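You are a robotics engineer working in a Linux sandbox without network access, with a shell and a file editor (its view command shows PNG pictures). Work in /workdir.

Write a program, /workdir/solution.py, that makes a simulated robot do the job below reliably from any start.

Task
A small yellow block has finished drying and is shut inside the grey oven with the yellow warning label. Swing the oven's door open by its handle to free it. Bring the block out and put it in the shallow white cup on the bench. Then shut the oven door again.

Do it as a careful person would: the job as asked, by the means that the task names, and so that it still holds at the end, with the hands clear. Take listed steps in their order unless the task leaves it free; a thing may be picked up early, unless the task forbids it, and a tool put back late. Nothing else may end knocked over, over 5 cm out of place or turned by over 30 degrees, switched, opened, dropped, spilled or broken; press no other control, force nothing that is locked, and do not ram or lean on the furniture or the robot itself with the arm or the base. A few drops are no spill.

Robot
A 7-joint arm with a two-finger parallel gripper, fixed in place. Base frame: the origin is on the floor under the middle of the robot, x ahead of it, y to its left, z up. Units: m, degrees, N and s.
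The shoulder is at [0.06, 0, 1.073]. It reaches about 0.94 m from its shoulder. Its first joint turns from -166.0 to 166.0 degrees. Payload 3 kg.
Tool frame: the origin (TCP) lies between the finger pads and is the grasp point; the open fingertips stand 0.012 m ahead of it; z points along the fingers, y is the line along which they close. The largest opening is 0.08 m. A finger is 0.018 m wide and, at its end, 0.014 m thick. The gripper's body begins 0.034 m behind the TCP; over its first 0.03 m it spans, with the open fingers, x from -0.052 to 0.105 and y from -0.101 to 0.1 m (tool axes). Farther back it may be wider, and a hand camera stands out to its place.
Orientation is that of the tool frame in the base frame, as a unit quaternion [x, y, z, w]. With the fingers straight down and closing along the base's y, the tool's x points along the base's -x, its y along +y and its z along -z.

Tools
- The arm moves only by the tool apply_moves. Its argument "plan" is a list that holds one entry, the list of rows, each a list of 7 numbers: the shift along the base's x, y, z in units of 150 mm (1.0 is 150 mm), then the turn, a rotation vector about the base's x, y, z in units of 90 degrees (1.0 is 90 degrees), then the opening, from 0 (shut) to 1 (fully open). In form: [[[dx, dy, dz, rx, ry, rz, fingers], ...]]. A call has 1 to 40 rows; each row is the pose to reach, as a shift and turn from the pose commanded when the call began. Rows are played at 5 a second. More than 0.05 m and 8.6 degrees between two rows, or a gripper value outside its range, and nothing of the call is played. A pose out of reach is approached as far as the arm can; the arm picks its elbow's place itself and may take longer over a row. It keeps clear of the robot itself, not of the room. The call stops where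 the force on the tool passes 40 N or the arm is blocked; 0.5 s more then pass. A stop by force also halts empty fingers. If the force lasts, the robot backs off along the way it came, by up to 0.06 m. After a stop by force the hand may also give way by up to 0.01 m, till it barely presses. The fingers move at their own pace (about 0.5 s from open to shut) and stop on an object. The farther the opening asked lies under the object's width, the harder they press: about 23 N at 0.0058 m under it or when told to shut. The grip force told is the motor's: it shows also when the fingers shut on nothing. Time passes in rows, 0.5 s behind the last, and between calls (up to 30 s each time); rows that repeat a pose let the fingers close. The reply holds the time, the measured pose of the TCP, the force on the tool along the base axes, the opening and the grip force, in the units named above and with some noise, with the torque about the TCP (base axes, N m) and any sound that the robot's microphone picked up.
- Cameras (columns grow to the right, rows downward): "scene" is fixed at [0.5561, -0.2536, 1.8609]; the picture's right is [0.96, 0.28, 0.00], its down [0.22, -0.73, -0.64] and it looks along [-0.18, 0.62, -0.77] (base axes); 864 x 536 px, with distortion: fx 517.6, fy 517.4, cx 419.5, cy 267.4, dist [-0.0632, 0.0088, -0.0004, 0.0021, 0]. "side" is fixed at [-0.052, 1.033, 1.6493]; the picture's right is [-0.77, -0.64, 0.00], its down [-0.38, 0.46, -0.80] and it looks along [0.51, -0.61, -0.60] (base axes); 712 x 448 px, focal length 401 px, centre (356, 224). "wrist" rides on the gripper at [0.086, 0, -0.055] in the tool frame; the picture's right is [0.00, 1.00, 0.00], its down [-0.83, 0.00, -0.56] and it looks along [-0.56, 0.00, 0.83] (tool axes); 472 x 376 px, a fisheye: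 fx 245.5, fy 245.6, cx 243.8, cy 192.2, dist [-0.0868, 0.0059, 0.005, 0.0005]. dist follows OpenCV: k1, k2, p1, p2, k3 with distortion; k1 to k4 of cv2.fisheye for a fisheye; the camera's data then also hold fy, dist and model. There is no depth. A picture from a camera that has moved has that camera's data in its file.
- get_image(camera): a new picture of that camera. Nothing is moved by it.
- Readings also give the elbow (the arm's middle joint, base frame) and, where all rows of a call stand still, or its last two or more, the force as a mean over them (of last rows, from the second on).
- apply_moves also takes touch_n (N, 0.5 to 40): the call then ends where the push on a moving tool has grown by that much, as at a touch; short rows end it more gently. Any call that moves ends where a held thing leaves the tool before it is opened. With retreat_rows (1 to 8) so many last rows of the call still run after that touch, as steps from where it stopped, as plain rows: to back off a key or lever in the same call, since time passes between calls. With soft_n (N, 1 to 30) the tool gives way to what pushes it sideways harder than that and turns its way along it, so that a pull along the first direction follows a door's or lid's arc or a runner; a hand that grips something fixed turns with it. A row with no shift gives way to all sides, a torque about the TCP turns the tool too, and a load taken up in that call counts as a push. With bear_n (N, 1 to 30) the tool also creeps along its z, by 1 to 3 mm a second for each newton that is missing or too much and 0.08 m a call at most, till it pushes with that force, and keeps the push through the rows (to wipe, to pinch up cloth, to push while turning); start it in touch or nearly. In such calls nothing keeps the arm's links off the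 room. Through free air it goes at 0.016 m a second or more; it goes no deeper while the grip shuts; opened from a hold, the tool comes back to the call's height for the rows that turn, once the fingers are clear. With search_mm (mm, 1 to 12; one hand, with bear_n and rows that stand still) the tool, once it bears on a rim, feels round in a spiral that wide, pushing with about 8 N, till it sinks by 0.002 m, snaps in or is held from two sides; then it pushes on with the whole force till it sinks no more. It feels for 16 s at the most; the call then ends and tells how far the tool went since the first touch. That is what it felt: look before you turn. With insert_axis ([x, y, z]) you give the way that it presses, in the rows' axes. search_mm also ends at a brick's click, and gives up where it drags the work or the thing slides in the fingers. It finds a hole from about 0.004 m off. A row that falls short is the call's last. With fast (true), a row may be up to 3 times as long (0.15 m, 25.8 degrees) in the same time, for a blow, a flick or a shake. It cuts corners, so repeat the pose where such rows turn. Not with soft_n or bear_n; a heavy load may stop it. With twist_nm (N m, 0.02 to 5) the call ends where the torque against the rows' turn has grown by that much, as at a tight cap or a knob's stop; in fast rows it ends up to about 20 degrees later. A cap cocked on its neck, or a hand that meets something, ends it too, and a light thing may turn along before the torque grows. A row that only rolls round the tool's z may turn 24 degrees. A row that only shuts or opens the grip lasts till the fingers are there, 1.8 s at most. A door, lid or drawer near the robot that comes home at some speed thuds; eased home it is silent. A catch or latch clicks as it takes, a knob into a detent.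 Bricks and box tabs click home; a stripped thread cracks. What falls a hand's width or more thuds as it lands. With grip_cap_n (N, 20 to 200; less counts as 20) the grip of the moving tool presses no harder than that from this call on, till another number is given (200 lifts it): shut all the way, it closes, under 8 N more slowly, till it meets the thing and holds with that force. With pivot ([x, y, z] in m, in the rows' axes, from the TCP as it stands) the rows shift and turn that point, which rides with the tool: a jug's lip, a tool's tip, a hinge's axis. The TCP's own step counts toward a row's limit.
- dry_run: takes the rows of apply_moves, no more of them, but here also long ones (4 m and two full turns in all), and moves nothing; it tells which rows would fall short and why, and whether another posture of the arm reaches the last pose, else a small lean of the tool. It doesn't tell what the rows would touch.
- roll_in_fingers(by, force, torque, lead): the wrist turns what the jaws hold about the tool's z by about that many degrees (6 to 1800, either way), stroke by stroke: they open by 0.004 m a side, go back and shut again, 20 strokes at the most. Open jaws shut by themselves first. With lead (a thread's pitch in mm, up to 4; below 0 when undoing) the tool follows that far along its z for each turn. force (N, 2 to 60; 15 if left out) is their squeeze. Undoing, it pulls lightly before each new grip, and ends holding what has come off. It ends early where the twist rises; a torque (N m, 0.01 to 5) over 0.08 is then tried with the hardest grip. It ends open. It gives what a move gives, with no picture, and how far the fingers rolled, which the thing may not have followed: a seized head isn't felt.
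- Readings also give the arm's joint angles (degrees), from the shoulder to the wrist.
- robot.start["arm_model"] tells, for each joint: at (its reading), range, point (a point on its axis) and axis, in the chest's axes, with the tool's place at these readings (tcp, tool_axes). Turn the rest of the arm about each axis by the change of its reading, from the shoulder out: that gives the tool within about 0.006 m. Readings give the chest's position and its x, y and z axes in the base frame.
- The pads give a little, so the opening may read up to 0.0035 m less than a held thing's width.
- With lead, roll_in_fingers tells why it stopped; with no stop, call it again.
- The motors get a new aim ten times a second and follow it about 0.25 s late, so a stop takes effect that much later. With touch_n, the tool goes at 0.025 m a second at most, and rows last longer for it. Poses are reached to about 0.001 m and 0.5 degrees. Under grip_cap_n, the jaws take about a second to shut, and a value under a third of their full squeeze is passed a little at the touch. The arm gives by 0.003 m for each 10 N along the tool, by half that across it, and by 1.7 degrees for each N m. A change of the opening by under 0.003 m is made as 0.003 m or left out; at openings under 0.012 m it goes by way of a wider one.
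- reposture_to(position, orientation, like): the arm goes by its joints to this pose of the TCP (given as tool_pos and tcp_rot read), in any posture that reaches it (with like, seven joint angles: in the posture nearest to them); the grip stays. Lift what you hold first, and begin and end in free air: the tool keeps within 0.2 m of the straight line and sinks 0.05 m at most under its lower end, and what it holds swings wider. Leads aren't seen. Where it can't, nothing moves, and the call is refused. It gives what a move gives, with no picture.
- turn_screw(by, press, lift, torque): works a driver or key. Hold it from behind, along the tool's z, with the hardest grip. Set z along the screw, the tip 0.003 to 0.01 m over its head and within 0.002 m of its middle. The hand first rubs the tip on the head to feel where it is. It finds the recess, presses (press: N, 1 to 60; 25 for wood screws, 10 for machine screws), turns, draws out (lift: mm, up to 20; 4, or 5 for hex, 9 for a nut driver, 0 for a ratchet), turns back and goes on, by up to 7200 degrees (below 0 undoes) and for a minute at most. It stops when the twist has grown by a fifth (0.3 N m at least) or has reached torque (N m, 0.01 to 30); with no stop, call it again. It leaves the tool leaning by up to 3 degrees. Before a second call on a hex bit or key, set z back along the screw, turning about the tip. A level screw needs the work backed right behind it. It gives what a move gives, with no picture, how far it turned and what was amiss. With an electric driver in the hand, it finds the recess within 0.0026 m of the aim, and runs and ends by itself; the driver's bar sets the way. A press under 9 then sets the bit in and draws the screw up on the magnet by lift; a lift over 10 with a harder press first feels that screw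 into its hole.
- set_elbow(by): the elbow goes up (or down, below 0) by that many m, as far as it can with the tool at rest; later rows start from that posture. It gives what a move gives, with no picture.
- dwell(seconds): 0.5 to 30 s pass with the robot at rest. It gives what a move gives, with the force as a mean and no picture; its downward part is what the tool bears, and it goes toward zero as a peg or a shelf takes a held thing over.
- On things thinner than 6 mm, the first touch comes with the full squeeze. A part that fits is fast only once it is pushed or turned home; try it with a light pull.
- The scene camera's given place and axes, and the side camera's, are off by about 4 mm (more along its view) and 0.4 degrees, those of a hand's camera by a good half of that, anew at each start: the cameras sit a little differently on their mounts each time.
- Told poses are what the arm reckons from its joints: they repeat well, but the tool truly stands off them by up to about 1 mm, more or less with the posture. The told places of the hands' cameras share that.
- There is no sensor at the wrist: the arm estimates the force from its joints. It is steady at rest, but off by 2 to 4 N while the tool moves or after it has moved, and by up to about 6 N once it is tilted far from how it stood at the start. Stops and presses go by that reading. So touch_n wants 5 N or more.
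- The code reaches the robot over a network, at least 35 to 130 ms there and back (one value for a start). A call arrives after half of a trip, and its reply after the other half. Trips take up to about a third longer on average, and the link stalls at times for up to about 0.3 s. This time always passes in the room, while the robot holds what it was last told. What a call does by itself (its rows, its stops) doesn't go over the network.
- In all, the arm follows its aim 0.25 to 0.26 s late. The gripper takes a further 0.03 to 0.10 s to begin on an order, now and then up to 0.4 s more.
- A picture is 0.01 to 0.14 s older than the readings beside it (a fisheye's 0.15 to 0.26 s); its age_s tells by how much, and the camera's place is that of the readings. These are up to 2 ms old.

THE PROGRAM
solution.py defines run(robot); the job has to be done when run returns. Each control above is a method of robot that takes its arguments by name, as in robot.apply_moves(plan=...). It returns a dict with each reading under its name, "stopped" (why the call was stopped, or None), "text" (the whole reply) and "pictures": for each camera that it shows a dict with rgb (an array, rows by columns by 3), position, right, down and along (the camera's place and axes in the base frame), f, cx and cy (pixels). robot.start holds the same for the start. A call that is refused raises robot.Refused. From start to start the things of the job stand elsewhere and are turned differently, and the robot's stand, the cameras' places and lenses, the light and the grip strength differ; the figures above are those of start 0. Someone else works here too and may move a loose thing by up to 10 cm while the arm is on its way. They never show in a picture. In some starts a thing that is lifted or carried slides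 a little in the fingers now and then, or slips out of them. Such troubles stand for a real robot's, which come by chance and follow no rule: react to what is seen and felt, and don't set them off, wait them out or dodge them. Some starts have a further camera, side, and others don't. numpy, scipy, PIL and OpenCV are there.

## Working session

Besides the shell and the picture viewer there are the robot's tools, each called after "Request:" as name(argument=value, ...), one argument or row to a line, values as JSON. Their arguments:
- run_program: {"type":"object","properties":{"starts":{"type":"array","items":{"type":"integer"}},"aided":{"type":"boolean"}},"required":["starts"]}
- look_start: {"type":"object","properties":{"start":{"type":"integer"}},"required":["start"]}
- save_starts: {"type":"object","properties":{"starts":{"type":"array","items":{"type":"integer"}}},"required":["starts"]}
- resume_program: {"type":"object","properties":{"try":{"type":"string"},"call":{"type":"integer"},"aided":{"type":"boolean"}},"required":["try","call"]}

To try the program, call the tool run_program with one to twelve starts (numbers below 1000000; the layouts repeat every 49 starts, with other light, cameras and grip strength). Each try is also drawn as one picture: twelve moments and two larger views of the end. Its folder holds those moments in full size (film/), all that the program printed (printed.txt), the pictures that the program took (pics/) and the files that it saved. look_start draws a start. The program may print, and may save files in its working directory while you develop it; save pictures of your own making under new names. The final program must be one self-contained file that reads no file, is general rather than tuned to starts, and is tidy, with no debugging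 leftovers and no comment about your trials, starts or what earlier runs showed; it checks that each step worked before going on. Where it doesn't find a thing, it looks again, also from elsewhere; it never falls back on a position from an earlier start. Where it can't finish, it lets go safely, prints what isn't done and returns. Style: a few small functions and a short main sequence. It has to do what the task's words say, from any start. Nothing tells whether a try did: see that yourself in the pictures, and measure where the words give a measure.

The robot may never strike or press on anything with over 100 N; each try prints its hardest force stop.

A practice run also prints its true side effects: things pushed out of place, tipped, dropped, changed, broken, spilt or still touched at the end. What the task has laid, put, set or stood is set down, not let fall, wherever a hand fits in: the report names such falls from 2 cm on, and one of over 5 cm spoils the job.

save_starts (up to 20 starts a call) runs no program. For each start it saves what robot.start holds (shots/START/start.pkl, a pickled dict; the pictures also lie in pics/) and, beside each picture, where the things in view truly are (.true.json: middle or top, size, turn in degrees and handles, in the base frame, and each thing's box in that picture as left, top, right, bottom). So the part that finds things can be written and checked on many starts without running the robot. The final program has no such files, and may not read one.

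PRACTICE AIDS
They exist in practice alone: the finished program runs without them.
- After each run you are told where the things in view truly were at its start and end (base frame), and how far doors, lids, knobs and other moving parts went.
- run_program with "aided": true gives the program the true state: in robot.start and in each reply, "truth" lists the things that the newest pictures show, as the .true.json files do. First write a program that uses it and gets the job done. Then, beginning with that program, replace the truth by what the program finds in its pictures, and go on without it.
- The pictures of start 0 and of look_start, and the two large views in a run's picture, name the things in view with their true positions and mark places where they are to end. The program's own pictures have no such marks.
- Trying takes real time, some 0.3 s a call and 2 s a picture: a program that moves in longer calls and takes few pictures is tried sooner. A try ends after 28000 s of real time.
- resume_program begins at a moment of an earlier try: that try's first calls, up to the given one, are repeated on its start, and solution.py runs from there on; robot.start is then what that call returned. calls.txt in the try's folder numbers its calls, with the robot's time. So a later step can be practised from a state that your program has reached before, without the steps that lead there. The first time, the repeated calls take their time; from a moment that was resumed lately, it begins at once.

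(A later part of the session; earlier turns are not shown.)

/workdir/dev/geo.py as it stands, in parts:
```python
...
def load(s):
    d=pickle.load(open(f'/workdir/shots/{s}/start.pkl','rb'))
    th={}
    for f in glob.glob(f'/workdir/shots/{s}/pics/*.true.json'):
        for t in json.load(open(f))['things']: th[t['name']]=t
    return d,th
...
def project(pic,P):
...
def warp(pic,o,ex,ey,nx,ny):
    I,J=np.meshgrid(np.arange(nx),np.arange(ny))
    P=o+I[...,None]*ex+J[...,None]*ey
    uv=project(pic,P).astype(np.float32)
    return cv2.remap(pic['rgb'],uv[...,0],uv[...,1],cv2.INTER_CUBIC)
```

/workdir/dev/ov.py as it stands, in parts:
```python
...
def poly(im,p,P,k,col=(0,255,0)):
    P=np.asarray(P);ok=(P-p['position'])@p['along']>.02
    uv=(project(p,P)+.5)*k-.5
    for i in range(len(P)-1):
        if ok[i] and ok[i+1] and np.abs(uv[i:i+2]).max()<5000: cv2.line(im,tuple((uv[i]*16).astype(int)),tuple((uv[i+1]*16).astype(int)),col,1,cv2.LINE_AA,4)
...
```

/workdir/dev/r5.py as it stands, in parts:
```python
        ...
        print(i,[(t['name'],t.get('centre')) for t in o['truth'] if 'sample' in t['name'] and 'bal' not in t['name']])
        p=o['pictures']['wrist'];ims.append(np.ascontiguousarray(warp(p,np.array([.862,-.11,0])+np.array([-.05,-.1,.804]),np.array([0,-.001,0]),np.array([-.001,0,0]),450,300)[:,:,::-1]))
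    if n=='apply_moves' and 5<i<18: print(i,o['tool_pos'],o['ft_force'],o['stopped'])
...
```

Request:
resume_program(
  try="runs/011_start37",
  call=30,
  aided=true,
)

```text
start 37: the program ran to its end; ended at 124 s after 53 calls; force stops 0; side effects: sample tipped; sample was pushed out of place; sample is still touched; picture: runs/019_start37/film.png
truly, at the start (base frame, m): drying oven door middle [0.869, 0.102, 1.073], turned to 0.0 degrees (shut 0.0, open 110.0); glue cup top [0.663, 0.422, 0.804], turned 8.0 degrees
truly, at the end (base frame, m): drying oven door middle [0.652, -0.139, 1.073], turned to 99.7 degrees (shut 0.0, open 110.0); glue block middle [1.029, 0.135, 1.032], turned -16.0 degrees; glue cup top [0.663, 0.422, 0.804], turned 8.0 degrees; board sample middle [0.924, 0.158, 1.121], turned -100.0 degrees; drying oven power switch middle [0.873, 0.25, 0.864], turned to -12.0 degrees (shut -12.0, open 12.0); sample balance side door middle [0.948, 0.539, 0.992], slid to 0.0 (shut 0.0, open 0.108); glue cup middle [0.663, 0.422, 0.823], turned 8.0 degrees
truly, parts that move: drying oven door turns from 0 (shut) to 110 (open) degrees: 0 at the start, 0 to 99.7 on the way, 99.7 at the end; drying oven power switch turns from -12 (shut) to 12 (open) degrees: -12 at the start, -12 to -12 on the way, -12 at the end; small made-up carton front flap turns from 0 (shut) to 150 (open) degrees: 100 at the start, 100 to 100 on the way, 100 at the end; sample clamp lever turns from 0 (shut) to 80 (open) degrees: 0 at the start, 0 to 0 on the way, 0 at the end; pressure gauge needle turns from 0 (shut) to 270 (open) degrees: -0 at the start, -0 to -0 on the way, -0 at the end; gauge zero button slides from 0 (shut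) to 3 (open) mm: -0 at the start, -0 to -0 on the way, -0 at the end; board strength tester power switch turns from -12 (shut) to 12 (open) degrees: -12 at the start, -12 to -12 on the way, -12 at the end; pump button slides from 0 (shut) to 3 (open) mm: -0 at the start, -0 to -0 on the way, -0 at the end
[0.231 0.244 1.032] -17.0
[22.4444 -0.2387] 1.9426143955837107 [-53.062   62.5478  31.8974  65.1622 -20.9943  39.9788 -27.1977]
-0.0019270857892699782
[ 0.7 -2.2 -1.5]
[-0.25  -0.32   0.802] -90.0
[1.] 0.39962231638230933 [-99.1133  58.0058  39.3365 114.5276 112.3235  54.7612 -90.5843]
0.0037 [ 0.5 -6.5 -4.6]
[ -6.7203  72.722  159.603    0.0023  -0.0005   1.    ] 2.074765331456681 [ -13.0634    7.9261   27.4473  121.8284 -133.9805   29.8831  -59.5756]
0.0037
[0.0013 0.0001 0.0003] (array([0.231, 0.244, 1.032]), np.float64(-17.0), 0)
[-0.0004  0.0002 -0.0012] [ 0.7 -6.4  0. ] None (array([0.231, 0.244, 1.032]), np.float64(-17.0), 0)
[ 0.0001 -0.0001 -0.0036] [ 1.3 -5.7  0.4] None (array([0.197, 0.244, 1.032]), np.float64(-17.0), 0)
[-0.0006 -0.0005 -0.0045] [ 0.4 -6.5 -3.7] None (array([0.167, 0.245, 1.032]), np.float64(-16.0), 0)
[-0.0001 -0.0001 -0.0028] [ 0.9 -5.7 -1.9] None (array([0.167, 0.245, 1.032]), np.float64(-16.0), 0)
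[ 0.2 -7.1 -3.1] (array([0.167, 0.245, 1.032]), np.float64(-16.0), 0)
```

```bash
cd /workdir/dev; cat > o10.py <<'EOF'
from ov import *
import sys
H=np.array([-.17,.17,1.53]);items=[]
for s in range(60):
    d,th=load(s)
    for cam in ('scene','side'):
        p=d['pictures'][cam];uv=project(p,H);h,w=p['rgb'].shape[:2];v=H-p['position'];dist=np.linalg.norm(v);r=p['f']*.09/dist
        if v@p['along']>.1 and r<uv[0]<w-r and r<uv[1]<h-r: items.append((np.degrees(np.arctan2(v[1],v[0])),s,cam,p,dist))
items.sort(key=lambda t:t[0]);print([(round(i[0]),i[1],i[2]) for i in items])
sel=[items[int(i)] for i in np.linspace(0,len(items)-1,8)];ims=[]
caps=eval(sys.argv[1])
for a,s,cam,p,dist in sel:
    v=(H-p['position'])/dist;ex=np.cross(v,[0,0,1]);ex/=np.linalg.norm(ex);ey=np.cross(v,ex)
    im=np.ascontiguousarray(warp(p,H-.2*ex-.2*ey,ex*.001,ey*.001,400,400)[:,:,::-1]);im=(255*(im/255.)**.6).astype(np.uint8)
    for c,r in caps:
        q=np.array(c)-p['position'];z=q@v;cv2.circle(im,(int(200+1000*dist*(q@ex)/z),int(200+1000*dist*(q@ey)/z)),int(1000*r*dist/z),(0,255,0))
    cv2.putText(im,'%d %s az%d'%(s,cam,a),(4,14),0,.5,(0,0,255));ims.append(im)
cv2.imwrite('t.png',np.vstack([np.hstack(ims[:4]),np.hstack(ims[4:])]))
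EOF
python3 o10.py "[((-.16,.16,1.40),.03),((-.16,.16,1.35),.03),((-.15,.16,1.54),.08)]"
```

```text
[(-124, 18, 'scene'), (-111, 26, 'scene'), (-82, 23, 'scene'), (-73, 13, 'side'), (-45, 14, 'side'), (86, 57, 'side'), (106, 8, 'side'), (116, 21, 'side'), (156, 6, 'side'), (158, 34, 'side')]
```

View /workdir/dev/t.png

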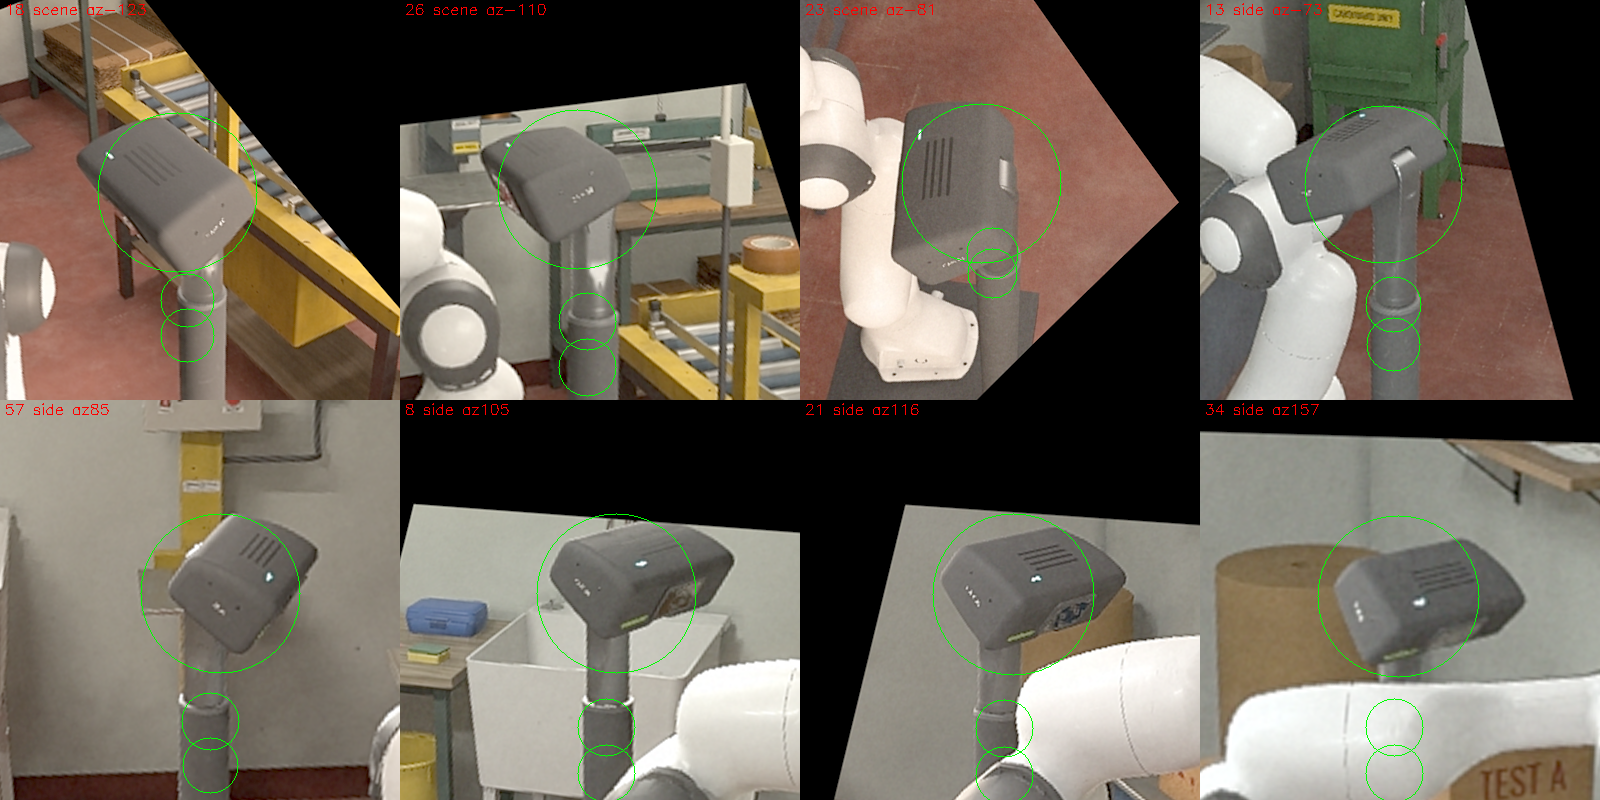

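```bash
cd /workdir; ls; ls src dev; wc -l src/* dev/*.py; cat src/a_model.py
```

```text
dev
pics
runs
shots
solution.py
src
start0
dev:
a0.txt
a1.txt
blocks.pkl
chk.py
data.pkl
e1.py
e2.py
e3.py
e4.py
e5.py
e6.py
e7.py
f1.py
f2.py
geo.py
idn.py
idn2.py
kin.py
lib0.py
m0.png
m1.png
m2.png
m3.png
mont.py
o1.py
o10.py
o2.py
o3.py
o4.py
o5.py
o6.py
o7.py
o8.py
o9.py
ov.py
pl.py
r.png
r1.py
r2.py
r3.py
r4.py
r5.py
rect.py
s0.png
spy.py
t.png
tab.py
tile.py
w0.png

src:
a_model.py
b_plan.py
d_arm.py
  268 src/a_model.py
  101 src/b_plan.py
   73 src/d_arm.py
   10 dev/chk.py
   20 dev/e1.py
   18 dev/e2.py
   27 dev/e3.py
   30 dev/e4.py
   42 dev/e5.py
   35 dev/e6.py
   59 dev/e7.py
   28 dev/f1.py
   10 dev/f2.py
   34 dev/geo.py
   18 dev/idn.py
   10 dev/idn2.py
   23 dev/kin.py
   65 dev/lib0.py
    9 dev/mont.py
   11 dev/o1.py
   18 dev/o10.py
   15 dev/o2.py
   27 dev/o3.py
   12 dev/o4.py
   15 dev/o5.py
   16 dev/o6.py
   20 dev/o7.py
   12 dev/o8.py
    5 dev/o9.py
   28 dev/ov.py
   20 dev/pl.py
   10 dev/r1.py
    5 dev/r2.py
   16 dev/r3.py
   16 dev/r4.py
    9 dev/r5.py
    9 dev/rect.py
   22 dev/spy.py
   14 dev/tab.py
    8 dev/tile.py
 1188 total
"""Open the drying oven, put its yellow block into the white cup and shut the oven again.

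The oven is found by its yellow label. Everything else is reckoned in the oven's frame: the origin
lies on the floor under the door's hinge, x points into the oven, y toward the handle and z up.
Each move is first tried on a model of the arm and the bench, and each step is checked afterwards.
Units are m, degrees and N.
"""
import itertools
from collections import namedtuple

import cv2
import numpy as np
from scipy.optimize import least_squares
from scipy.spatial.transform import Rotation

# ---------------------------------------------------------------- sizes of the things

BENCH_Z, SHELF_Z, OVEN_FLOOR_Z, BENCH_EDGE_X = 0.80, 1.02, 0.93, -0.276
LABEL_MIDDLE, LABEL_HALF = np.array([0.001, 0.167, 1.150]), np.array([0.0, 0.055, 0.025])
RED_PARTS = np.array([[0.016, 0.212, 0.865], [0.010, 0.361, 0.865]])  # display and switch
HANDLE_X, HANDLE_Y, HANDLE_WIDTH = -0.036, 0.380, 0.012
CUP_RADIUS, CUP_RIM_Z, CUP_FLOOR_Z = 0.0485, 0.845, 0.804
BLOCK_SIZE, BLOCK_ROUNDING = (0.050, 0.035, 0.025), 0.004

# Obstacles: lowest corner, highest corner and the radius by which the box is grown.
BENCH = [
    ((BENCH_EDGE_X, -3, 0), (3, 3, BENCH_Z), 0),        # bench
    ((-3, -3, 0), (3, 3, 0.62), 0),                     # all that is much lower
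    ((0.016, 0.002, 0.8), (0.41, 0.028, 1.231), 0),     # oven: hinge wall
    ((0.016, 0.396, 0.8), (0.41, 0.422, 1.231), 0),     # handle wall
    ((0.016, 0.002, 1.206), (0.41, 0.422, 1.231), 0),   # roof
    ((0.016, 0.002, 0.8), (0.41, 0.422, OVEN_FLOOR_Z), 0),
    ((0.023, 0.002, 1.0), (0.41, 0.422, SHELF_Z), 0),
    ((0.008, 0.35, 0.85), (0.016, 0.372, 0.88), 0.008),  # power switch
    ((-0.115, 0.65, 0.8), (0.22, 0.85, 0.88), 0.005),   # balance and its glass case
    ((-0.02, 0.645, 0.8), (0.22, 0.855, 1.12), 0.005),
    ((-0.04, -0.7, 0.8), (0.5, -0.21, 1.35), 0),        # tester
    ((-0.08, 1.2, 0.8), (0.5, 2.0, 1.25), 0),           # parcel scale
    ((0.18, -3, 1.231), (3, 3, 3), 0),                  # chimney and wall shelf
    ((-3, -3, 0), (-1.35, 3, 3), 0),                    # far side of the aisle
]
DOOR = [
    ((0.001, 0.0, 0.915), (0.015, 0.422, 1.231), 0),
    ((HANDLE_X, HANDLE_Y, 1.08), (0, HANDLE_Y, 1.20), HANDLE_WIDTH / 2),
]
MAST = [((-0.22, 0.16, -0.4), (-0.22, 0.16, 0.4), 0.04),  # the robot's mast, from the shoulder
        ((0, 0, -0.6), (0, 0, -0.56), 0.25),
        ((-0.18, 0.18, 0.47), (-0.18, 0.18, 0.47), 0.12)]

# ---------------------------------------------------------------- the arm's model

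# For each joint: offset along x, offset along z, twist, and sign and zero of its reading.
JOINTS = [(0, 0, 0, 1, 0), (0, 0, -90, 1, 0), (0, 0.316, 90, 1, 0), (0.0825, 0, 90, -1, 0),
          (-0.0825, 0.384, -90, 1, 0), (0, 0, 90, -1, 180), (0.088, 0, 90, 1, 45)]
JOINT_SIGNS = np.array([joint[3] for joint in JOINTS])
JOINT_RANGE = np.array([(-164, 164), (-99, 99), (-164, 164), (28, 172), (-164, 164), (-33, 160),
                        (-209, 119)], float).T
SHOULDER = (0.06, 0, 0)  # from the chest
WRIST_TO_TCP, FULL_OPENING, TOOL = 0.207, 0.08, 7
CAMERA_PLACE, CAMERA_PITCH = np.array([0.086, 0, -0.055]), 34.0
FINGERS_DOWN = np.diag([-1.0, 1.0, -1.0])

# Balls that cover the robot: x, y, z and radius in mm, in the frame of their link.
LINK_BALLS = {
    0: [(0, 0, -160, 62), (0, 0, -95, 60), (0, -30, -30, 60), (0, -75, 0, 57)],
    1: [(0, 0, 30, 60), (0, 0, 75, 57), (0, -60, 40, 57), (0, -120, 10, 58), (0, -170, 0, 58)],
    2: [(0, 0, -100, 60), (20, 10, -55, 57), (55, 40, -25, 55), (82, 60, 0, 53)],
    3: [(0, 0, 0, 55), (0, 0, 60, 53), (-40, 35, 35, 55), (-75, 70, 5, 57), (-82, 110, 0, 57)],
    4: [(0, 0, -230, 57), (0, 30, -190, 52), (0, 65, -150, 38), (0, 80, -110, 36),
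        (0, 88, -65, 38), (0, 85, -5, 50), (0, 40, 0, 50)],
    5: [(0, 0, 0, 50), (45, 0, 0, 47), (88, 45, 0, 48), (88, 5, 0, 48)],
}
HAND_BALLS = (
    [(0, 0, z, 46) for z in (-180, -155, -132)] + [(x, -68, -130, 24) for x in (-15, 15)]
    + [(0, 75, -118, 14), (0, 0, -105, 33), (60, 0, -83, 12)] + [(90, y, -66, 19) for y in (-9, 9)]
    + [(0, y, z, 25) for y in range(-77, 78, 31) for z in (-88, -60)]
    + [(x, y, -43, 9) for x in (-10, 10) for y in (-93, -70, -48, -24, 0, 24, 48, 70, 93)]
    + [(-48, y, -51, 5) for y in (-12, 12)] + [(-36, 0, -66, 19)])
FINGER_BALLS = [(x, y, z, 3) for x in (-7, 7)  # y counts from the pad's face
                for y, z in ((3, 10), (12, 10), (12, -3), (17.5, -14), (23.5, -25))]


Balls = namedtuple("Balls", "link place radius side room")


def cover(load=()):
    """The robot's balls and the points of a held load, each with the room that it wants."""
    rows = [(link, *ball, 0, 10) for link, balls in LINK_BALLS.items() for ball in balls]
    rows += [(TOOL, *ball, 0, 5) for ball in HAND_BALLS]
    rows += [(TOOL, x, side * y, z, r, side, 2) for side in (-1, 1) for x, y, z, r in FINGER_BALLS]
    rows += [(TOOL, *(1000 * point), 0, 0, 2) for point in load]
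    link, x, y, z, radius, side, room = np.array(rows).T
    return Balls(link.astype(int), np.c_[x, y, z] / 1000, radius / 1000, side, room / 1000)


# A path is an array of poses with these columns; DOOR_ANGLE and GAP say how the door and the
# fingers stand at that pose.
X, Y, Z, YAW, TILT, ROLL, DOOR_ANGLE, GAP = range(8)


class Trouble(Exception):
    """A step has not worked."""


def turn(axis, degrees):
    """Rotation matrices about X, Y or Z."""
    angle = np.radians(degrees)
    i, j = (axis + 1) % 3, (axis + 2) % 3
    matrix = np.zeros(np.shape(angle) + (3, 3))
    matrix[..., axis, axis] = 1
    matrix[..., i, i] = matrix[..., j, j] = np.cos(angle)
    matrix[..., j, i], matrix[..., i, j] = np.sin(angle), -np.sin(angle)
    return matrix


def turned(matrix, vector):
    return (matrix @ np.asarray(vector, float)[..., None])[..., 0]


def columns(*values):
    return np.stack(np.broadcast_arrays(*values), -1).astype(float)


def pose_at(place, yaw, tilt, roll, door, gap):
    return columns(*np.moveaxis(place, -1, 0), yaw, tilt, roll, door, gap)


def tool_axes(pose):
    """The fingers point down, roll about themselves, tilt toward +x and turn about the vertical."""
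    return (turn(Z, pose[..., YAW]) @ turn(Y, -pose[..., TILT]) @ FINGERS_DOWN
            @ turn(Z, pose[..., ROLL]))


def shifted(pose, shift):
    moved = pose.copy()
    moved[..., :3] += shift
    return moved


def backed_off(pose, distance):
    return shifted(pose, -distance * tool_axes(pose)[..., Z])


def through(corners, steps):
    """Straight legs through the corners, each with its number of steps."""
    legs = [corners[0][..., None, :]]
    for start, end, count in zip(corners, corners[1:], steps):
        share = np.arange(1, count + 1)[:, None] / count
        legs.append(start[..., None, :] + share * (end - start)[..., None, :])
    return np.concatenate(legs, -2)


def box_distance(points, low, high, radius):
    """Distance of points (x, y and z first) from a grown box, below zero inside it."""
    over = [np.maximum(np.float32(a) - p, p - np.float32(b)) for p, a, b in zip(points, low, high)]
    outside = np.sqrt(sum(np.maximum(o, 0) ** 2 for o in over))
    return outside + np.minimum(np.maximum(np.maximum(over[0], over[1]), over[2]), 0) - radius


class Model:
    """Where the robot, the door and the cup stand in the oven's frame."""

    def __init__(self, shoulder):
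        self.shoulder = shoulder
        self.oven = np.zeros(3)  # x and y of the hinge, and the oven's yaw, in the base frame
        self.door = 0.0
        self.cup = None
        self.balls = cover()

    def from_base(self, point):
        return (point - np.r_[self.oven[:2], 0]) @ turn(Z, self.oven[2])

    def to_base(self, pose):
        """Place and axes of the tool in the base frame."""
        heading = turn(Z, self.oven[2])
        return turned(heading, pose[..., :3]) + np.r_[self.oven[:2], 0], heading @ tool_axes(pose)

    def frames(self, joints):
        """Origins and axes of the seven links and of the tool."""
        place, axes = self.from_base(self.shoulder), turn(Z, -self.oven[2])
        places, all_axes = [], []
        for angle, (a, d, twist, sign, zero) in zip(np.moveaxis(joints, -1, 0), JOINTS):
            axes = axes @ turn(X, twist) @ turn(Z, 0 * angle)
            place = place + a * axes[..., X] + d * axes[..., Z]
            axes = axes @ turn(Z, sign * angle + zero)
            places.append(place)
            all_axes.append(axes)
        places.append(place + WRIST_TO_TCP * axes[..., Z])
        all_axes.append(axes @ turn(Z, 135))
        return np.stack(places, -2), np.stack(all_axes, -3)

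    def reach(self, joints, pose, rounds):
        """Move the joints to the pose by the least motion, as the arm's own control does."""
        goal = tool_axes(pose)
        for _ in range(rounds):
            places, axes = self.frames(joints)
            hinges = axes[:, :TOOL, :, Z] * JOINT_SIGNS[:, None]
            effect = np.concatenate(
                [np.cross(hinges, places[:, TOOL:] - places[:, :TOOL]), 0.3 * hinges], -1)
            error = np.c_[pose[:, :3] - places[:, TOOL],
                          0.15 * np.cross(axes[:, TOOL], goal, axis=1).sum(-1)]
            damped = effect.swapaxes(1, 2) @ effect + 1e-5 * np.eye(6)
            step = np.degrees(effect @ np.linalg.solve(damped, error[..., None]))[..., 0]
            step /= np.maximum(1, np.abs(step).max(1, keepdims=True) / 30)
            joints = np.clip(joints + step, *JOINT_RANGE)
        return joints

    def follow(self, joints, paths):
        """The joints at each pose of each path."""
        track = [joints]
        for pose in paths.swapaxes(0, 1)[1:]:
            track.append(self.reach(track[-1], pose, 3))
        return np.stack(track, 1)

    def ball_places(self, track, gap):
        places, axes = self.frames(track)
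        points = np.empty((3,) + track.shape[:-1] + self.balls.link.shape, np.float32)
        for link in set(self.balls.link):
            part = self.balls.link == link
            spots = axes[..., link, :, :] @ self.balls.place[part].T + places[..., link, :, None]
            if link == TOOL:
                spots += axes[..., TOOL, :, Y, None] * (np.asarray(gap)[..., None, None] / 2
                                                        * self.balls.side[part])
            points[..., part] = np.moveaxis(spots, -2, 0)
        return points

    def clearance(self, track, door, gap):
        """The free room round each ball at each posture of a track."""
        x, y, z = points = self.ball_places(track, gap)
        mast = [(self.from_base(self.shoulder + low), self.from_base(self.shoulder + high), radius)
                for low, high, radius in MAST]
        angle = np.radians(door, dtype=np.float32)[..., None]
        on_door = (x * np.cos(angle) + y * np.sin(angle), y * np.cos(angle) - x * np.sin(angle), z)
        free = np.ones_like(x)
        for where, boxes in ((points, BENCH + mast), (on_door, DOOR)):
            for box in boxes:
                np.minimum(free, box_distance(where, *box), out=free)
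        if self.cup is not None:
            off_wall = np.hypot(x - self.cup[X], y - self.cup[Y]) - CUP_RADIUS
            free = np.minimum(free, np.hypot(off_wall, np.maximum(z - CUP_RIM_Z + 0.0015, 0)) - 0.0015)
        far = (self.balls.link >= 5) & (self.balls.side == 0)
        for ball in np.flatnonzero(self.balls.link <= 2):
            apart = np.sqrt(((points[..., far] - points[..., ball, None]) ** 2).sum(0))
            free[..., far] = np.minimum(free[..., far], apart - self.balls.radius[ball] - 0.02)
        return free - self.balls.radius

    def risk(self, track, door, gap):
        """A cost for each track, which is FORBIDDEN or more if the track cannot be driven."""
        room = self.clearance(track, door, gap).min(-2) / self.balls.room - 0.5
        to_stops = np.minimum(track - JOINT_RANGE[0], JOINT_RANGE[1] - track).min(-2) / 6 - 1
        margins = np.concatenate([room, to_stops], -1)
        fault = np.maximum(-margins, 0).max(-1)
        near = np.exp(-np.maximum(margins, 0))
        return near.max(-1) + 0.3 * near.sum(-1) + (fault > 0) * (FORBIDDEN + 10 * fault)

    def path_cost(self, joints, paths):
        track = self.follow(joints, paths)
        places, axes = self.frames(track)
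        miss = (np.abs(places[..., TOOL, :] - paths[..., :3]).max((1, 2))
                + 0.1 * np.abs(axes[..., TOOL, :, :] - tool_axes(paths)).max((1, 2, 3)))
        jerks = np.abs(np.diff(track, axis=1, prepend=track[:, :1])).max(2)
        cost = ((jerks / 25) ** 4).sum(1) + (miss > 0.002) * (10 * FORBIDDEN + 1000 * miss)
        reached = miss <= 0.002
        cost[reached] += self.risk(track[reached], paths[reached, :, DOOR_ANGLE],
                                   paths[reached, :, GAP])
        return cost
```

```bash
cd /workdir; cat src/b_plan.py src/d_arm.py
```

```text
# ---------------------------------------------------------------- planning

FORBIDDEN = 100.0
RANDOM = np.random.default_rng(0)
USUAL_POSTURES = np.array([(-60, -60, -70, 50, -150, -10, -190), (60, 50, 70, 150, 150, 130, 100)])

# A task has free numbers within bounds; draw(numbers) gives paths and what is disliked about them.
Task = namedtuple("Task", "name bounds draw")
Plan = namedtuple("Plan", "path joints numbers cost")


def evolve(judge, people, spread, rounds, brood=160):
    """Breed rows toward the least cost; judge(rows) gives the rows, put right, and their costs."""
    people, costs = judge(people)
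    for share in np.geomspace(0.25, 0.02, rounds):
        best = np.argsort(costs)[:max(4, int(100 * share))]
        parents = people[RANDOM.choice(best, brood)]
        changed = RANDOM.random(parents.shape) < 0.6
        young, young_costs = judge(parents + share * spread * changed * RANDOM.normal(size=parents.shape))
        people, costs = np.r_[people[best], young], np.r_[costs[best], young_costs]
    return people[costs.argmin()], costs.min()


def plan(model, task, joints, stay=False, rounds=16, tries=3):
    """The best path for a task and the posture to begin it in (the present one, with stay)."""
    low, high = np.array(task.bounds, float).T

    def judge(rows):
        numbers = np.clip(rows[:, 7:], low, high)
        paths, dislike = task.draw(*numbers.T)
        starts = model.reach(np.tile(joints, (len(rows), 1)) if stay else rows[:, :7], paths[:, 0], 12)
        detour = np.linalg.norm(starts - joints, axis=1) / 400
        return np.c_[starts, numbers], model.path_cost(starts, paths) + dislike + detour

    for _ in range(tries):
        numbers = RANDOM.uniform(low, high, (1200, len(low)))
        postures = RANDOM.uniform(*USUAL_POSTURES, (len(numbers), 7))
        reach_out = model.to_base(task.draw(*numbers.T)[0][:, 0])[0] - model.shoulder
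        postures[:, 0] += np.degrees(np.arctan2(reach_out[:, Y], reach_out[:, X]))
        postures[::4] = joints
        best, cost = evolve(judge, np.c_[postures, numbers], np.r_[[120] * 7, high - low], rounds)
        if cost < FORBIDDEN:
            return Plan(task.draw(*best[7:, None])[0][0], best[:7], best[7:], cost)
    raise Trouble(f"there is no clear way to {task.name}")


def plan_transfer(model, start, end, gap):
    """Postures that lead from one posture to another, clear of everything."""
    def judge(rows):
        rows = np.clip(rows, *np.tile(JOINT_RANGE, 2))
        ends = [np.broadcast_to(q, rows[:, :7].shape) for q in (start, end)]
        track = through([ends[0], rows[:, :7], rows[:, 7:], ends[1]], [12, 12, 12])
        room = model.clearance(track, model.door, gap) - 0.02
        fault = np.maximum(-(room - allowed).min((1, 2)), 0)
        near = np.exp(-np.maximum(room, -0.02).min(2) / 0.015).mean(1)
        steps = np.diff(track, axis=1)
        length = np.sqrt(36 * (steps ** 2).sum((1, 2))) / 200
        stride = np.linalg.norm(np.diff(model.frames(track)[0][..., TOOL, :], axis=1), axis=2).max(1)
        return rows, 3 * near + length + (stride / 0.06) ** 4 + (fault > 0) * FORBIDDEN * (1 + 10 * fault)

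    allowed = np.minimum(model.clearance(np.array([start, end]), model.door, gap).min(0) - 0.023, 0)
    straight = np.r_[(2 * start + end) / 3, (start + 2 * end) / 3]
    for spread in (25, 45, 70):
        rows = straight + RANDOM.normal(size=(400, 14)) * RANDOM.uniform(0, spread, (400, 1))
        rows[0] = straight
        best, cost = evolve(judge, rows, np.full(14, 3 * spread), 10, brood=100)
        if cost < FORBIDDEN:
            return [start, best[:7], best[7:], end]
    raise Trouble("there is no clear way for the arm")


def look_task(model, target, distance, headings, slopes):
    """Aim the wrist camera at a target, from within a range of headings and downward slopes."""
    def draw(flip, heading, slope, far, aside):
        sight = turned(turn(Z, heading) @ turn(Y, slope), [1, 0, 0])
        upright = flip > 0
        pose = pose_at(target - far[:, None] * sight, heading + aside,
                       90 - slope + np.where(upright, 1, -1) * CAMERA_PITCH, 180 * upright, model.door, FULL_OPENING)
        pose = shifted(pose, -turned(tool_axes(pose), CAMERA_PLACE))
        off_middle = sum(((v - np.mean(r)) / np.ptp(r)) ** 2
                         for v, r in ((heading, headings), (slope, slopes), (far, distance)))
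        return pose[:, None], off_middle + (aside / 40) ** 2
    return Task("a place to look from", [(-1, 1), headings, slopes, distance, (-20, 20)], draw)


def door_task(start, ends):
    """Take the handle with the door at start, swing it to an angle within ends, and back off."""
    def draw(end, height, *attitude):
        share = np.linspace(0, 1, 17)
        blend = np.array([(1 - share) ** 2, 2 * share * (1 - share), share ** 2])
        tilt, askew = np.array(attitude[:3]).T @ blend, np.array(attitude[3:]).T @ blend
        angle = start + (end - start)[:, None] * share
        bar = turned(turn(Z, angle), columns(HANDLE_X, HANDLE_Y, height[:, None]))
        arc = pose_at(bar, angle + askew, tilt, 0, angle, 0.04)
        paths = np.concatenate([backed_off(arc[:, :1], 0.07), backed_off(arc[:, :1], 0.03), arc,
                                backed_off(arc[:, -1:], 0.03), backed_off(arc[:, -1:], 0.07)], 1)
        twisting = np.ptp(tilt, axis=1) ** 2 + np.ptp(askew, axis=1) ** 2
        return paths, (max(ends) - end) / 25 + twisting / 60 ** 2 + ((askew / 45) ** 2).mean(1)
    return Task("swing the door", [ends, (1.11, 1.178)] + [(15, 80)] * 3 + [(-55, 55)] * 3, draw)


# ---------------------------------------------------------------- moving

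class Arm:
    """The robot, driven by poses in the oven's frame."""

    def __init__(self, robot):
        start = robot.start
        self.robot = robot
        self.model = Model(np.add(start["chest position"], SHOULDER))
        self.cameras = list(start.get("pictures", []))
        self.gap = FULL_OPENING
        self.note(start)

    def note(self, reply):
        self.joints = np.array(reply["joint angles"], float)
        self.width, self.stopped = reply["gripper_width"], reply.get("stopped")
        self.force = np.array(reply["ft_force"])
        self.measured = np.array(reply["tool_pos"]), Rotation.from_quat(reply["tcp_rot"])
        self.aim = self.measured

    def place(self):
        return self.model.from_base(self.measured[0])

    def play(self, aims, gripping=False, **options):
        """Play one row for each aim. A hand that grips the door stands off its aim a little."""
        place, axes = self.aim
        rows = [[*(p - place) / 0.15, *(a * axes.inv()).as_rotvec(degrees=True) / 90,
                 self.gap / FULL_OPENING] for p, a in aims]
        self.note(self.robot.apply_moves(plan=[np.array(rows).tolist()], **options))
        if gripping and not self.stopped:
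            self.aim = aims[-1]

    def drive(self, path, stride=0.025, **options):
        """Go through the poses in straight legs; tell whether the end was reached."""
        aims = [self.aim]
        for place, axes in zip(*self.model.to_base(np.atleast_2d(path))):
            last_place, last_axes = aims[-1]
            swing = (Rotation.from_matrix(axes) * last_axes.inv()).as_rotvec()
            count = int(max(np.linalg.norm(place - last_place) / stride, np.linalg.norm(swing) / 0.1)) + 1
            aims += [(last_place + share * (place - last_place), Rotation.from_rotvec(share * swing) * last_axes)
                     for share in np.arange(1, count + 1) / count]
        for first in range(1, len(aims), 40):
            self.play(aims[first:first + 40], **options)
            if self.stopped:
                return False
        return True

    def go(self, path, stride=0.025):
        if not self.drive(path, stride):
            raise Trouble(f"the arm was stopped on its way: {self.stopped}")

    def set_gap(self, gap, **options):
        self.gap = gap
        self.play([self.aim] * 3, **options)

    def transfer(self, joints):
        """Go to a posture through free air, in steps so short that the arm keeps to the plan."""
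        corners = plan_transfer(self.model, self.joints, joints, max(self.gap, self.width))
        steps = [int(np.abs(b - a).max() / 35) + 1 for a, b in zip(corners, corners[1:])]
        heading = turn(Z, self.model.oven[2])
        for posture in through(corners, steps)[1:]:
            places, axes = self.model.frames(posture)
            self.note(self.robot.reposture_to(
                position=(heading @ places[TOOL] + np.r_[self.model.oven[:2], 0]).tolist(),
                orientation=Rotation.from_matrix(heading @ axes[TOOL]).as_quat().tolist(),
                like=posture.tolist()))
            if self.stopped:
                raise Trouble(f"the arm was stopped on its way: {self.stopped}")

    def picture(self, camera):
        return self.robot.get_image(camera=camera)["pictures"][camera]
```

```bash
cd /workdir; cat dev/spy.py dev/e4.py dev/f1.py dev/e6.py dev/e7.py
```

```text
# ---- practice only
import pickle, time
np.set_printoptions(precision=4, suppress=True, linewidth=200)
class Spy:
    def __init__(s, r):
        s.r = r; s.start = r.start; s.Refused = r.Refused; s.log = []; s.truth = {}; s.keep('start', {}, r.start)
    def keep(s, name, k, o):
        for t in o.get('truth') or []: s.truth[t['name']] = t
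        s.log.append((name, k, dict(o), time.process_time()))
    def __getattr__(s, name):
        def f(**k):
            try: o = getattr(s.r, name)(**k)
            except s.Refused as e:
                print('REFUSED', len(s.log), name, str(e)[:200]); s.log.append((name, k, {'refused': str(e)}, time.process_time())); raise
            s.keep(name, k, o)
            if o.get('stopped') and 'touch_n' not in k: print('STOP', len(s.log) - 1, name, o['stopped'][:150])
            return o
        return f
    def save(s): pickle.dump(s.log, open('log.pkl', 'wb'))
def true_oven(D):
    c = np.array(D['centre']); p = np.array(D['pivot'])
    return np.array([p[0], p[1], round((np.degrees(np.arctan2(*(c - p)[1::-1])) - 90 + 2 - D['now']) / 45) * 45])
def visit(arm, task):
    p = plan(arm.model, task, arm.joints, rounds=8)
    arm.transfer(p.joints)
    return p
def swing(arm, ends):
    m = arm.model
    p = plan(m, door_task(m.door, ends), arm.joints)
    arm.transfer(p.joints)
    arm.set_gap(0.04); arm.picture('wrist')
    arm.go(p.path[:3], 0.01)
    arm.set_gap(0.0, gripping=True); w = arm.width; F = []
    for i in range(3, 19, 4):
        arm.drive(p.path[i:i + 4], 0.015, gripping=True); F.append(round(np.linalg.norm(arm.force)))
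    m.door = p.numbers[0]
    arm.set_gap(0.04); arm.go(p.path[19:]); arm.picture('wrist'); arm.set_gap(0.08)
def run(robot):
    robot = Spy(robot); arm = Arm(robot); m = arm.model
    try:
        m.oven = true_oven(robot.truth['drying oven door'])
        if 'glue cup' in robot.truth: m.cup = m.from_base(np.array(robot.truth['glue cup']['top']))
        visit(arm, look_task(m, LABEL_MIDDLE, (0.2, 0.3), (-50, -20), (20, 50))); arm.picture('wrist')
        visit(arm, look_task(m, LABEL_MIDDLE, (0.2, 0.3), (15, 45), (20, 50))); arm.picture('wrist')
        visit(arm, look_task(m, np.array([-.1, .55, .82]), (0.35, 0.5), (-40, 60), (55, 90))); arm.picture('wrist')
        swing(arm, (80, 100))
        visit(arm, look_task(m, np.array([.1, .21, 1.03]), (0.22, 0.34), (-25, 25), (20, 45))); arm.picture('wrist')
        b = robot.truth.get('glue block')
        for c in arm.cameras:
            if c != 'wrist': arm.picture(c)
    except (Trouble, robot.Refused) as e: print(e)
    finally: robot.save()
from pl import *
import pickle
D=pickle.load(open('blocks.pkl','rb'));D[6]=D.pop(55);D.pop(54)
def fingertip(pose):
    axes=tool_axes(pose)
    lean=np.clip(-axes[...,Z,Y]/.03,-1,1)
    return turned(axes,columns(-.009*np.sign(axes[...,Z,X]),lean*(pose[...,GAP]/2+.014),.012))
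def drag_task(model,c,yaw0):
    def draw(yaw,tilt,roll,gap,u,v,share):
        pose=pose_at(np.zeros(3),yaw,tilt,roll,model.door,gap)
        spot=c+turned(turn(Z,yaw0),columns(u,v,.0125))
        press=shifted(pose,spot-fingertip(pose))
        way=np.array([.065-c[0],np.clip(c[1],.17,.25)-c[1],0])
        end=shifted(press,share[:,None]*way);up=[0,0,.006]
        out=shifted(end,up);out[:,X]-=.05
        paths=through([out,shifted(end,up),shifted(press,up),press,end],[1,3,1,3])
        off=spot-c
        return paths,3*(1-share)+(np.maximum(-off[:,0],0)/.008)**2+(u/.02)**2+(v/.013)**2
    return Task('draw',[(-45,45),(35,80),(150,210),(0,.08),(-.018,.018),(-.011,.011),(.3,1)],draw)
if __name__=='__main__':
  R=[]
  for s in D:
    m,q=setup(s);R.append((np.linalg.norm(D[s][0]-m.from_base(m.shoulder)),s))
  for d,s in sorted(R)[int(sys.argv[1])::2]:
    if d>1.02 or (D[s][0][0]<.1 and .12<D[s][0][1]<.31): continue
    m,q=setup(s);m.door=105. if m.from_base(m.shoulder)[1]<.3 else 85.;t=time.time()
    try: p=plan(m,drag_task(m,*D[s]),q,rounds=24,tries=2);print('%.3f'%d,s,D[s][0][:2],report(m,p),p.numbers,p.joints.round(),'%.0fs'%(time.time()-t),flush=True)
    except Trouble as e: print('%.3f'%d,s,D[s][0][:2],e,flush=True)
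def fingertip(pose):
    axes=tool_axes(pose)
    lean=np.clip(-axes[...,Z,Y]/.03,-1,1)
    return turned(axes,columns(-.009*np.sign(axes[...,Z,X]),lean*(pose[...,GAP]/2+.014),.012))
def drag_task(model,c,yaw0):
    def draw(yaw,tilt,roll,gap,u,v,share):
        pose=pose_at(np.zeros(3),yaw,tilt,roll,model.door,gap)
        spot=c+turned(turn(Z,yaw0),columns(u,v,.0125))
        press=shifted(pose,spot-fingertip(pose))
        way=np.array([.065-c[0],np.clip(c[1],.17,.25)-c[1],0])
        end=shifted(press,share[:,None]*way);up=[0,0,.006]
        out=shifted(end,up);out[:,X]-=.05
        paths=through([out,shifted(end,up),shifted(press,up),press,end],[1,3,1,3])
        off=spot-c
        return paths,3*(1-share)+(np.maximum(-off[:,0],0)/.008)**2+(u/.02)**2+(v/.013)**2
    return Task('draw',[(-45,45),(35,75),(150,210),(0,.08),(-.018,.018),(-.011,.011),(.3,1)],draw)

def blk(robot, m):
    robot.get_image(camera='wrist'); b = robot.truth['glue block']
    return m.from_base(np.array(b['centre'])), (b['yaw'] - m.oven[2] + 90) % 180 - 90
def run(robot):
    robot = Spy(robot); arm = Arm(robot); m = arm.model
    robot.get_image(camera='wrist'); robot.get_image(camera='scene')
    D = robot.truth['drying oven door']; m.oven = np.r_[D['pivot'][:2], 0]; m.door = D['now']
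    try:
        c, yaw = blk(robot, m); print(c, yaw)
        p = plan(m, drag_task(m, c, yaw), arm.joints, rounds=24); print(p.numbers, p.cost, p.joints)
        arm.set_gap(p.path[0, GAP]); arm.transfer(p.joints); arm.go(p.path[:5]); print(arm.place() - p.path[4, :3], arm.joints, arm.force); print(blk(robot, m))
        arm.drive(shifted(p.path[5], [0, 0, -.005]), .002, touch_n=5); print('touch', arm.stopped, arm.place() - p.path[5, :3], arm.force)
        dz = arm.place()[2] - p.path[5, 2] - .0008
        for pose in p.path[5:]:
            arm.drive(shifted(pose, [0, 0, dz]), .008, gripping=True); print(arm.place() - pose[:3], arm.force, arm.stopped, blk(robot, m))
        arm.go(shifted(pose, [0, 0, .008])); print(arm.force, blk(robot, m))
    except (Trouble, robot.Refused) as e: print(e)
    finally: robot.save()
CARD, SKEW, DEEP, LOW = .13, 12., .005, .011
def card_points(f, u):
    return turned(turn(Y, SKEW), columns(np.asarray(u) - LOW, 0, np.asarray(f) - DEEP))
TIP = card_points(CARD, 0)
def fingertip(pose):
    axes=tool_axes(pose)
    lean=np.clip(-axes[...,Z,Y]/.03,-1,1)
    return turned(axes,columns(.009*np.clip(-axes[...,Z,X]/.03,-1,1),lean*(pose[...,GAP]/2+.014),.012))
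def slide_task(m, a, b):
    def draw(tilt, roll):
        pose = pose_at(np.zeros(3), 0 if b[0] < a[0] else 180, tilt, 180 * np.round(roll), m.door, .06)
        p, q = shifted(pose, a - fingertip(pose)), shifted(pose, b - fingertip(pose))
        return through([shifted(p, [0, 0, .05]), p, q, shifted(q, [0, 0, .05])], [1, 2, 1]), (tilt / 40) ** 2
    return Task('slide', [(3, 25), (-.49, 1.49)], draw)
def pinch_task(m, c, yaw):
    def draw(side):
        side = np.sign(side)
        pose = pose_at(np.zeros(3), yaw - side * SKEW, 90, 90 * side, m.door, .03)
        pose = shifted(pose, c - turned(tool_axes(pose), card_points(CARD / 2, CARD / 2)))
        return through([backed_off(pose, .06), pose, shifted(pose, [-.02, 0, .05])], [2, 1]), 0 * side
    return Task('pinch', [(-1, 1)], draw)
def rake_task(m, c, yaw0):
    def draw(yaw,tilt,roll,u,v,share):
        pose=pose_at(np.zeros(3),yaw,tilt,roll,m.door,.004)
        spot=c+turned(turn(Z,yaw0),columns(u,v,.0125))
        press=shifted(pose,spot-turned(tool_axes(pose),TIP))
        way=np.array([.12-c[0],np.clip(c[1],.17,.25)-c[1],0])
        end=shifted(press,share[:,None]*way);up=[0,0,.005]
        out=shifted(end,up);out[:,X]=-.16
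        paths=through([out,shifted(end,up),shifted(press,up),press,end],[3,3,1,3])
        off=spot-c
        return paths,3*(1-share)+((off[:,0]-.005)/.012)**2+(u/.03)**2+(v/.013)**2
    return Task('rake',[(-45,45),(55,76),(150,210),(-.018,.018),(-.011,.011),(.3,1)],draw)
def blk(robot, m, cam='wrist', name='glue block'):
    robot.truth.pop(name, None); robot.get_image(camera=cam); b = robot.truth.get(name)
    return b and (m.from_base(np.array(b['centre'])), (b['yaw'] - m.oven[2] + 90) % 180 - 90, b['tilt'])
def run(robot):
    robot = Spy(robot); arm = Arm(robot); m = arm.model
    robot.get_image(camera='wrist'); robot.get_image(camera='scene')
    D = robot.truth['drying oven door']; m.oven = np.r_[D['pivot'][:2], 0]; m.door = D['now']
    try:
        c, yaw, _ = blk(robot, m); print(c, yaw)
        card = np.array([-.174, -.32, .802]); over = card + [-.075, 0, 0]
        p = plan(m, slide_task(m, card + [.075, 0, .001], over + [.065, 0, .001]), arm.joints); print(p.numbers, p.cost, p.joints)
        arm.transfer(p.joints); arm.set_gap(0.06); arm.picture('wrist'); arm.go(shifted(p.path[1], [0, 0, .002]))
        arm.drive(shifted(p.path[1], [0, 0, -.007]), .002, touch_n=5); dz = arm.place()[2] - p.path[1, 2] + .0005; print(dz)
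        arm.go(shifted(p.path[1:4], [0, 0, dz]), .01); print(arm.force); arm.go(p.path[4]); arm.picture('wrist')
        b = min((t for t in robot.log[-1][2]['truth'] if t['name'] == 'board sample'), key=lambda t: np.linalg.norm(m.from_base(np.array(t['centre'])) - over)); over = m.from_base(np.array(b['centre'])); print(over, b['yaw'])
        p = plan(m, pinch_task(m, over, (b['yaw'] + 45) % 90 - 45), arm.joints); print(p.numbers, p.cost, p.joints)
        arm.set_gap(.03); arm.transfer(p.joints); arm.picture('wrist'); arm.go(p.path[:3], .01); arm.picture('wrist'); arm.set_gap(0.); print(arm.width, arm.force)
        arm.go(p.path[3], .01); arm.picture('wrist')
        g = np.linspace(0, CARD, 5); m.balls = cover([card_points(f, u) for f in g for u in g if {f, u} & {0, CARD}])
        p = plan(m, rake_task(m, c, yaw), arm.joints, rounds=24); print(p.numbers, p.cost, p.joints)
        arm.transfer(p.joints); print(arm.width); arm.picture('wrist'); arm.picture('scene'); arm.picture('side'); arm.go(p.path[:7]); print(arm.place() - p.path[6, :3], blk(robot, m))
        for pose in p.path[7:]:
            arm.drive(shifted(pose, [0, 0, -.003]), .006); print(arm.place() - pose[:3], arm.force, arm.stopped, blk(robot, m))
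        arm.go(shifted(pose, [0, 0, .005])); print(arm.force, blk(robot, m))
    except (Trouble, robot.Refused) as e: print(e)
    finally: robot.save()
```

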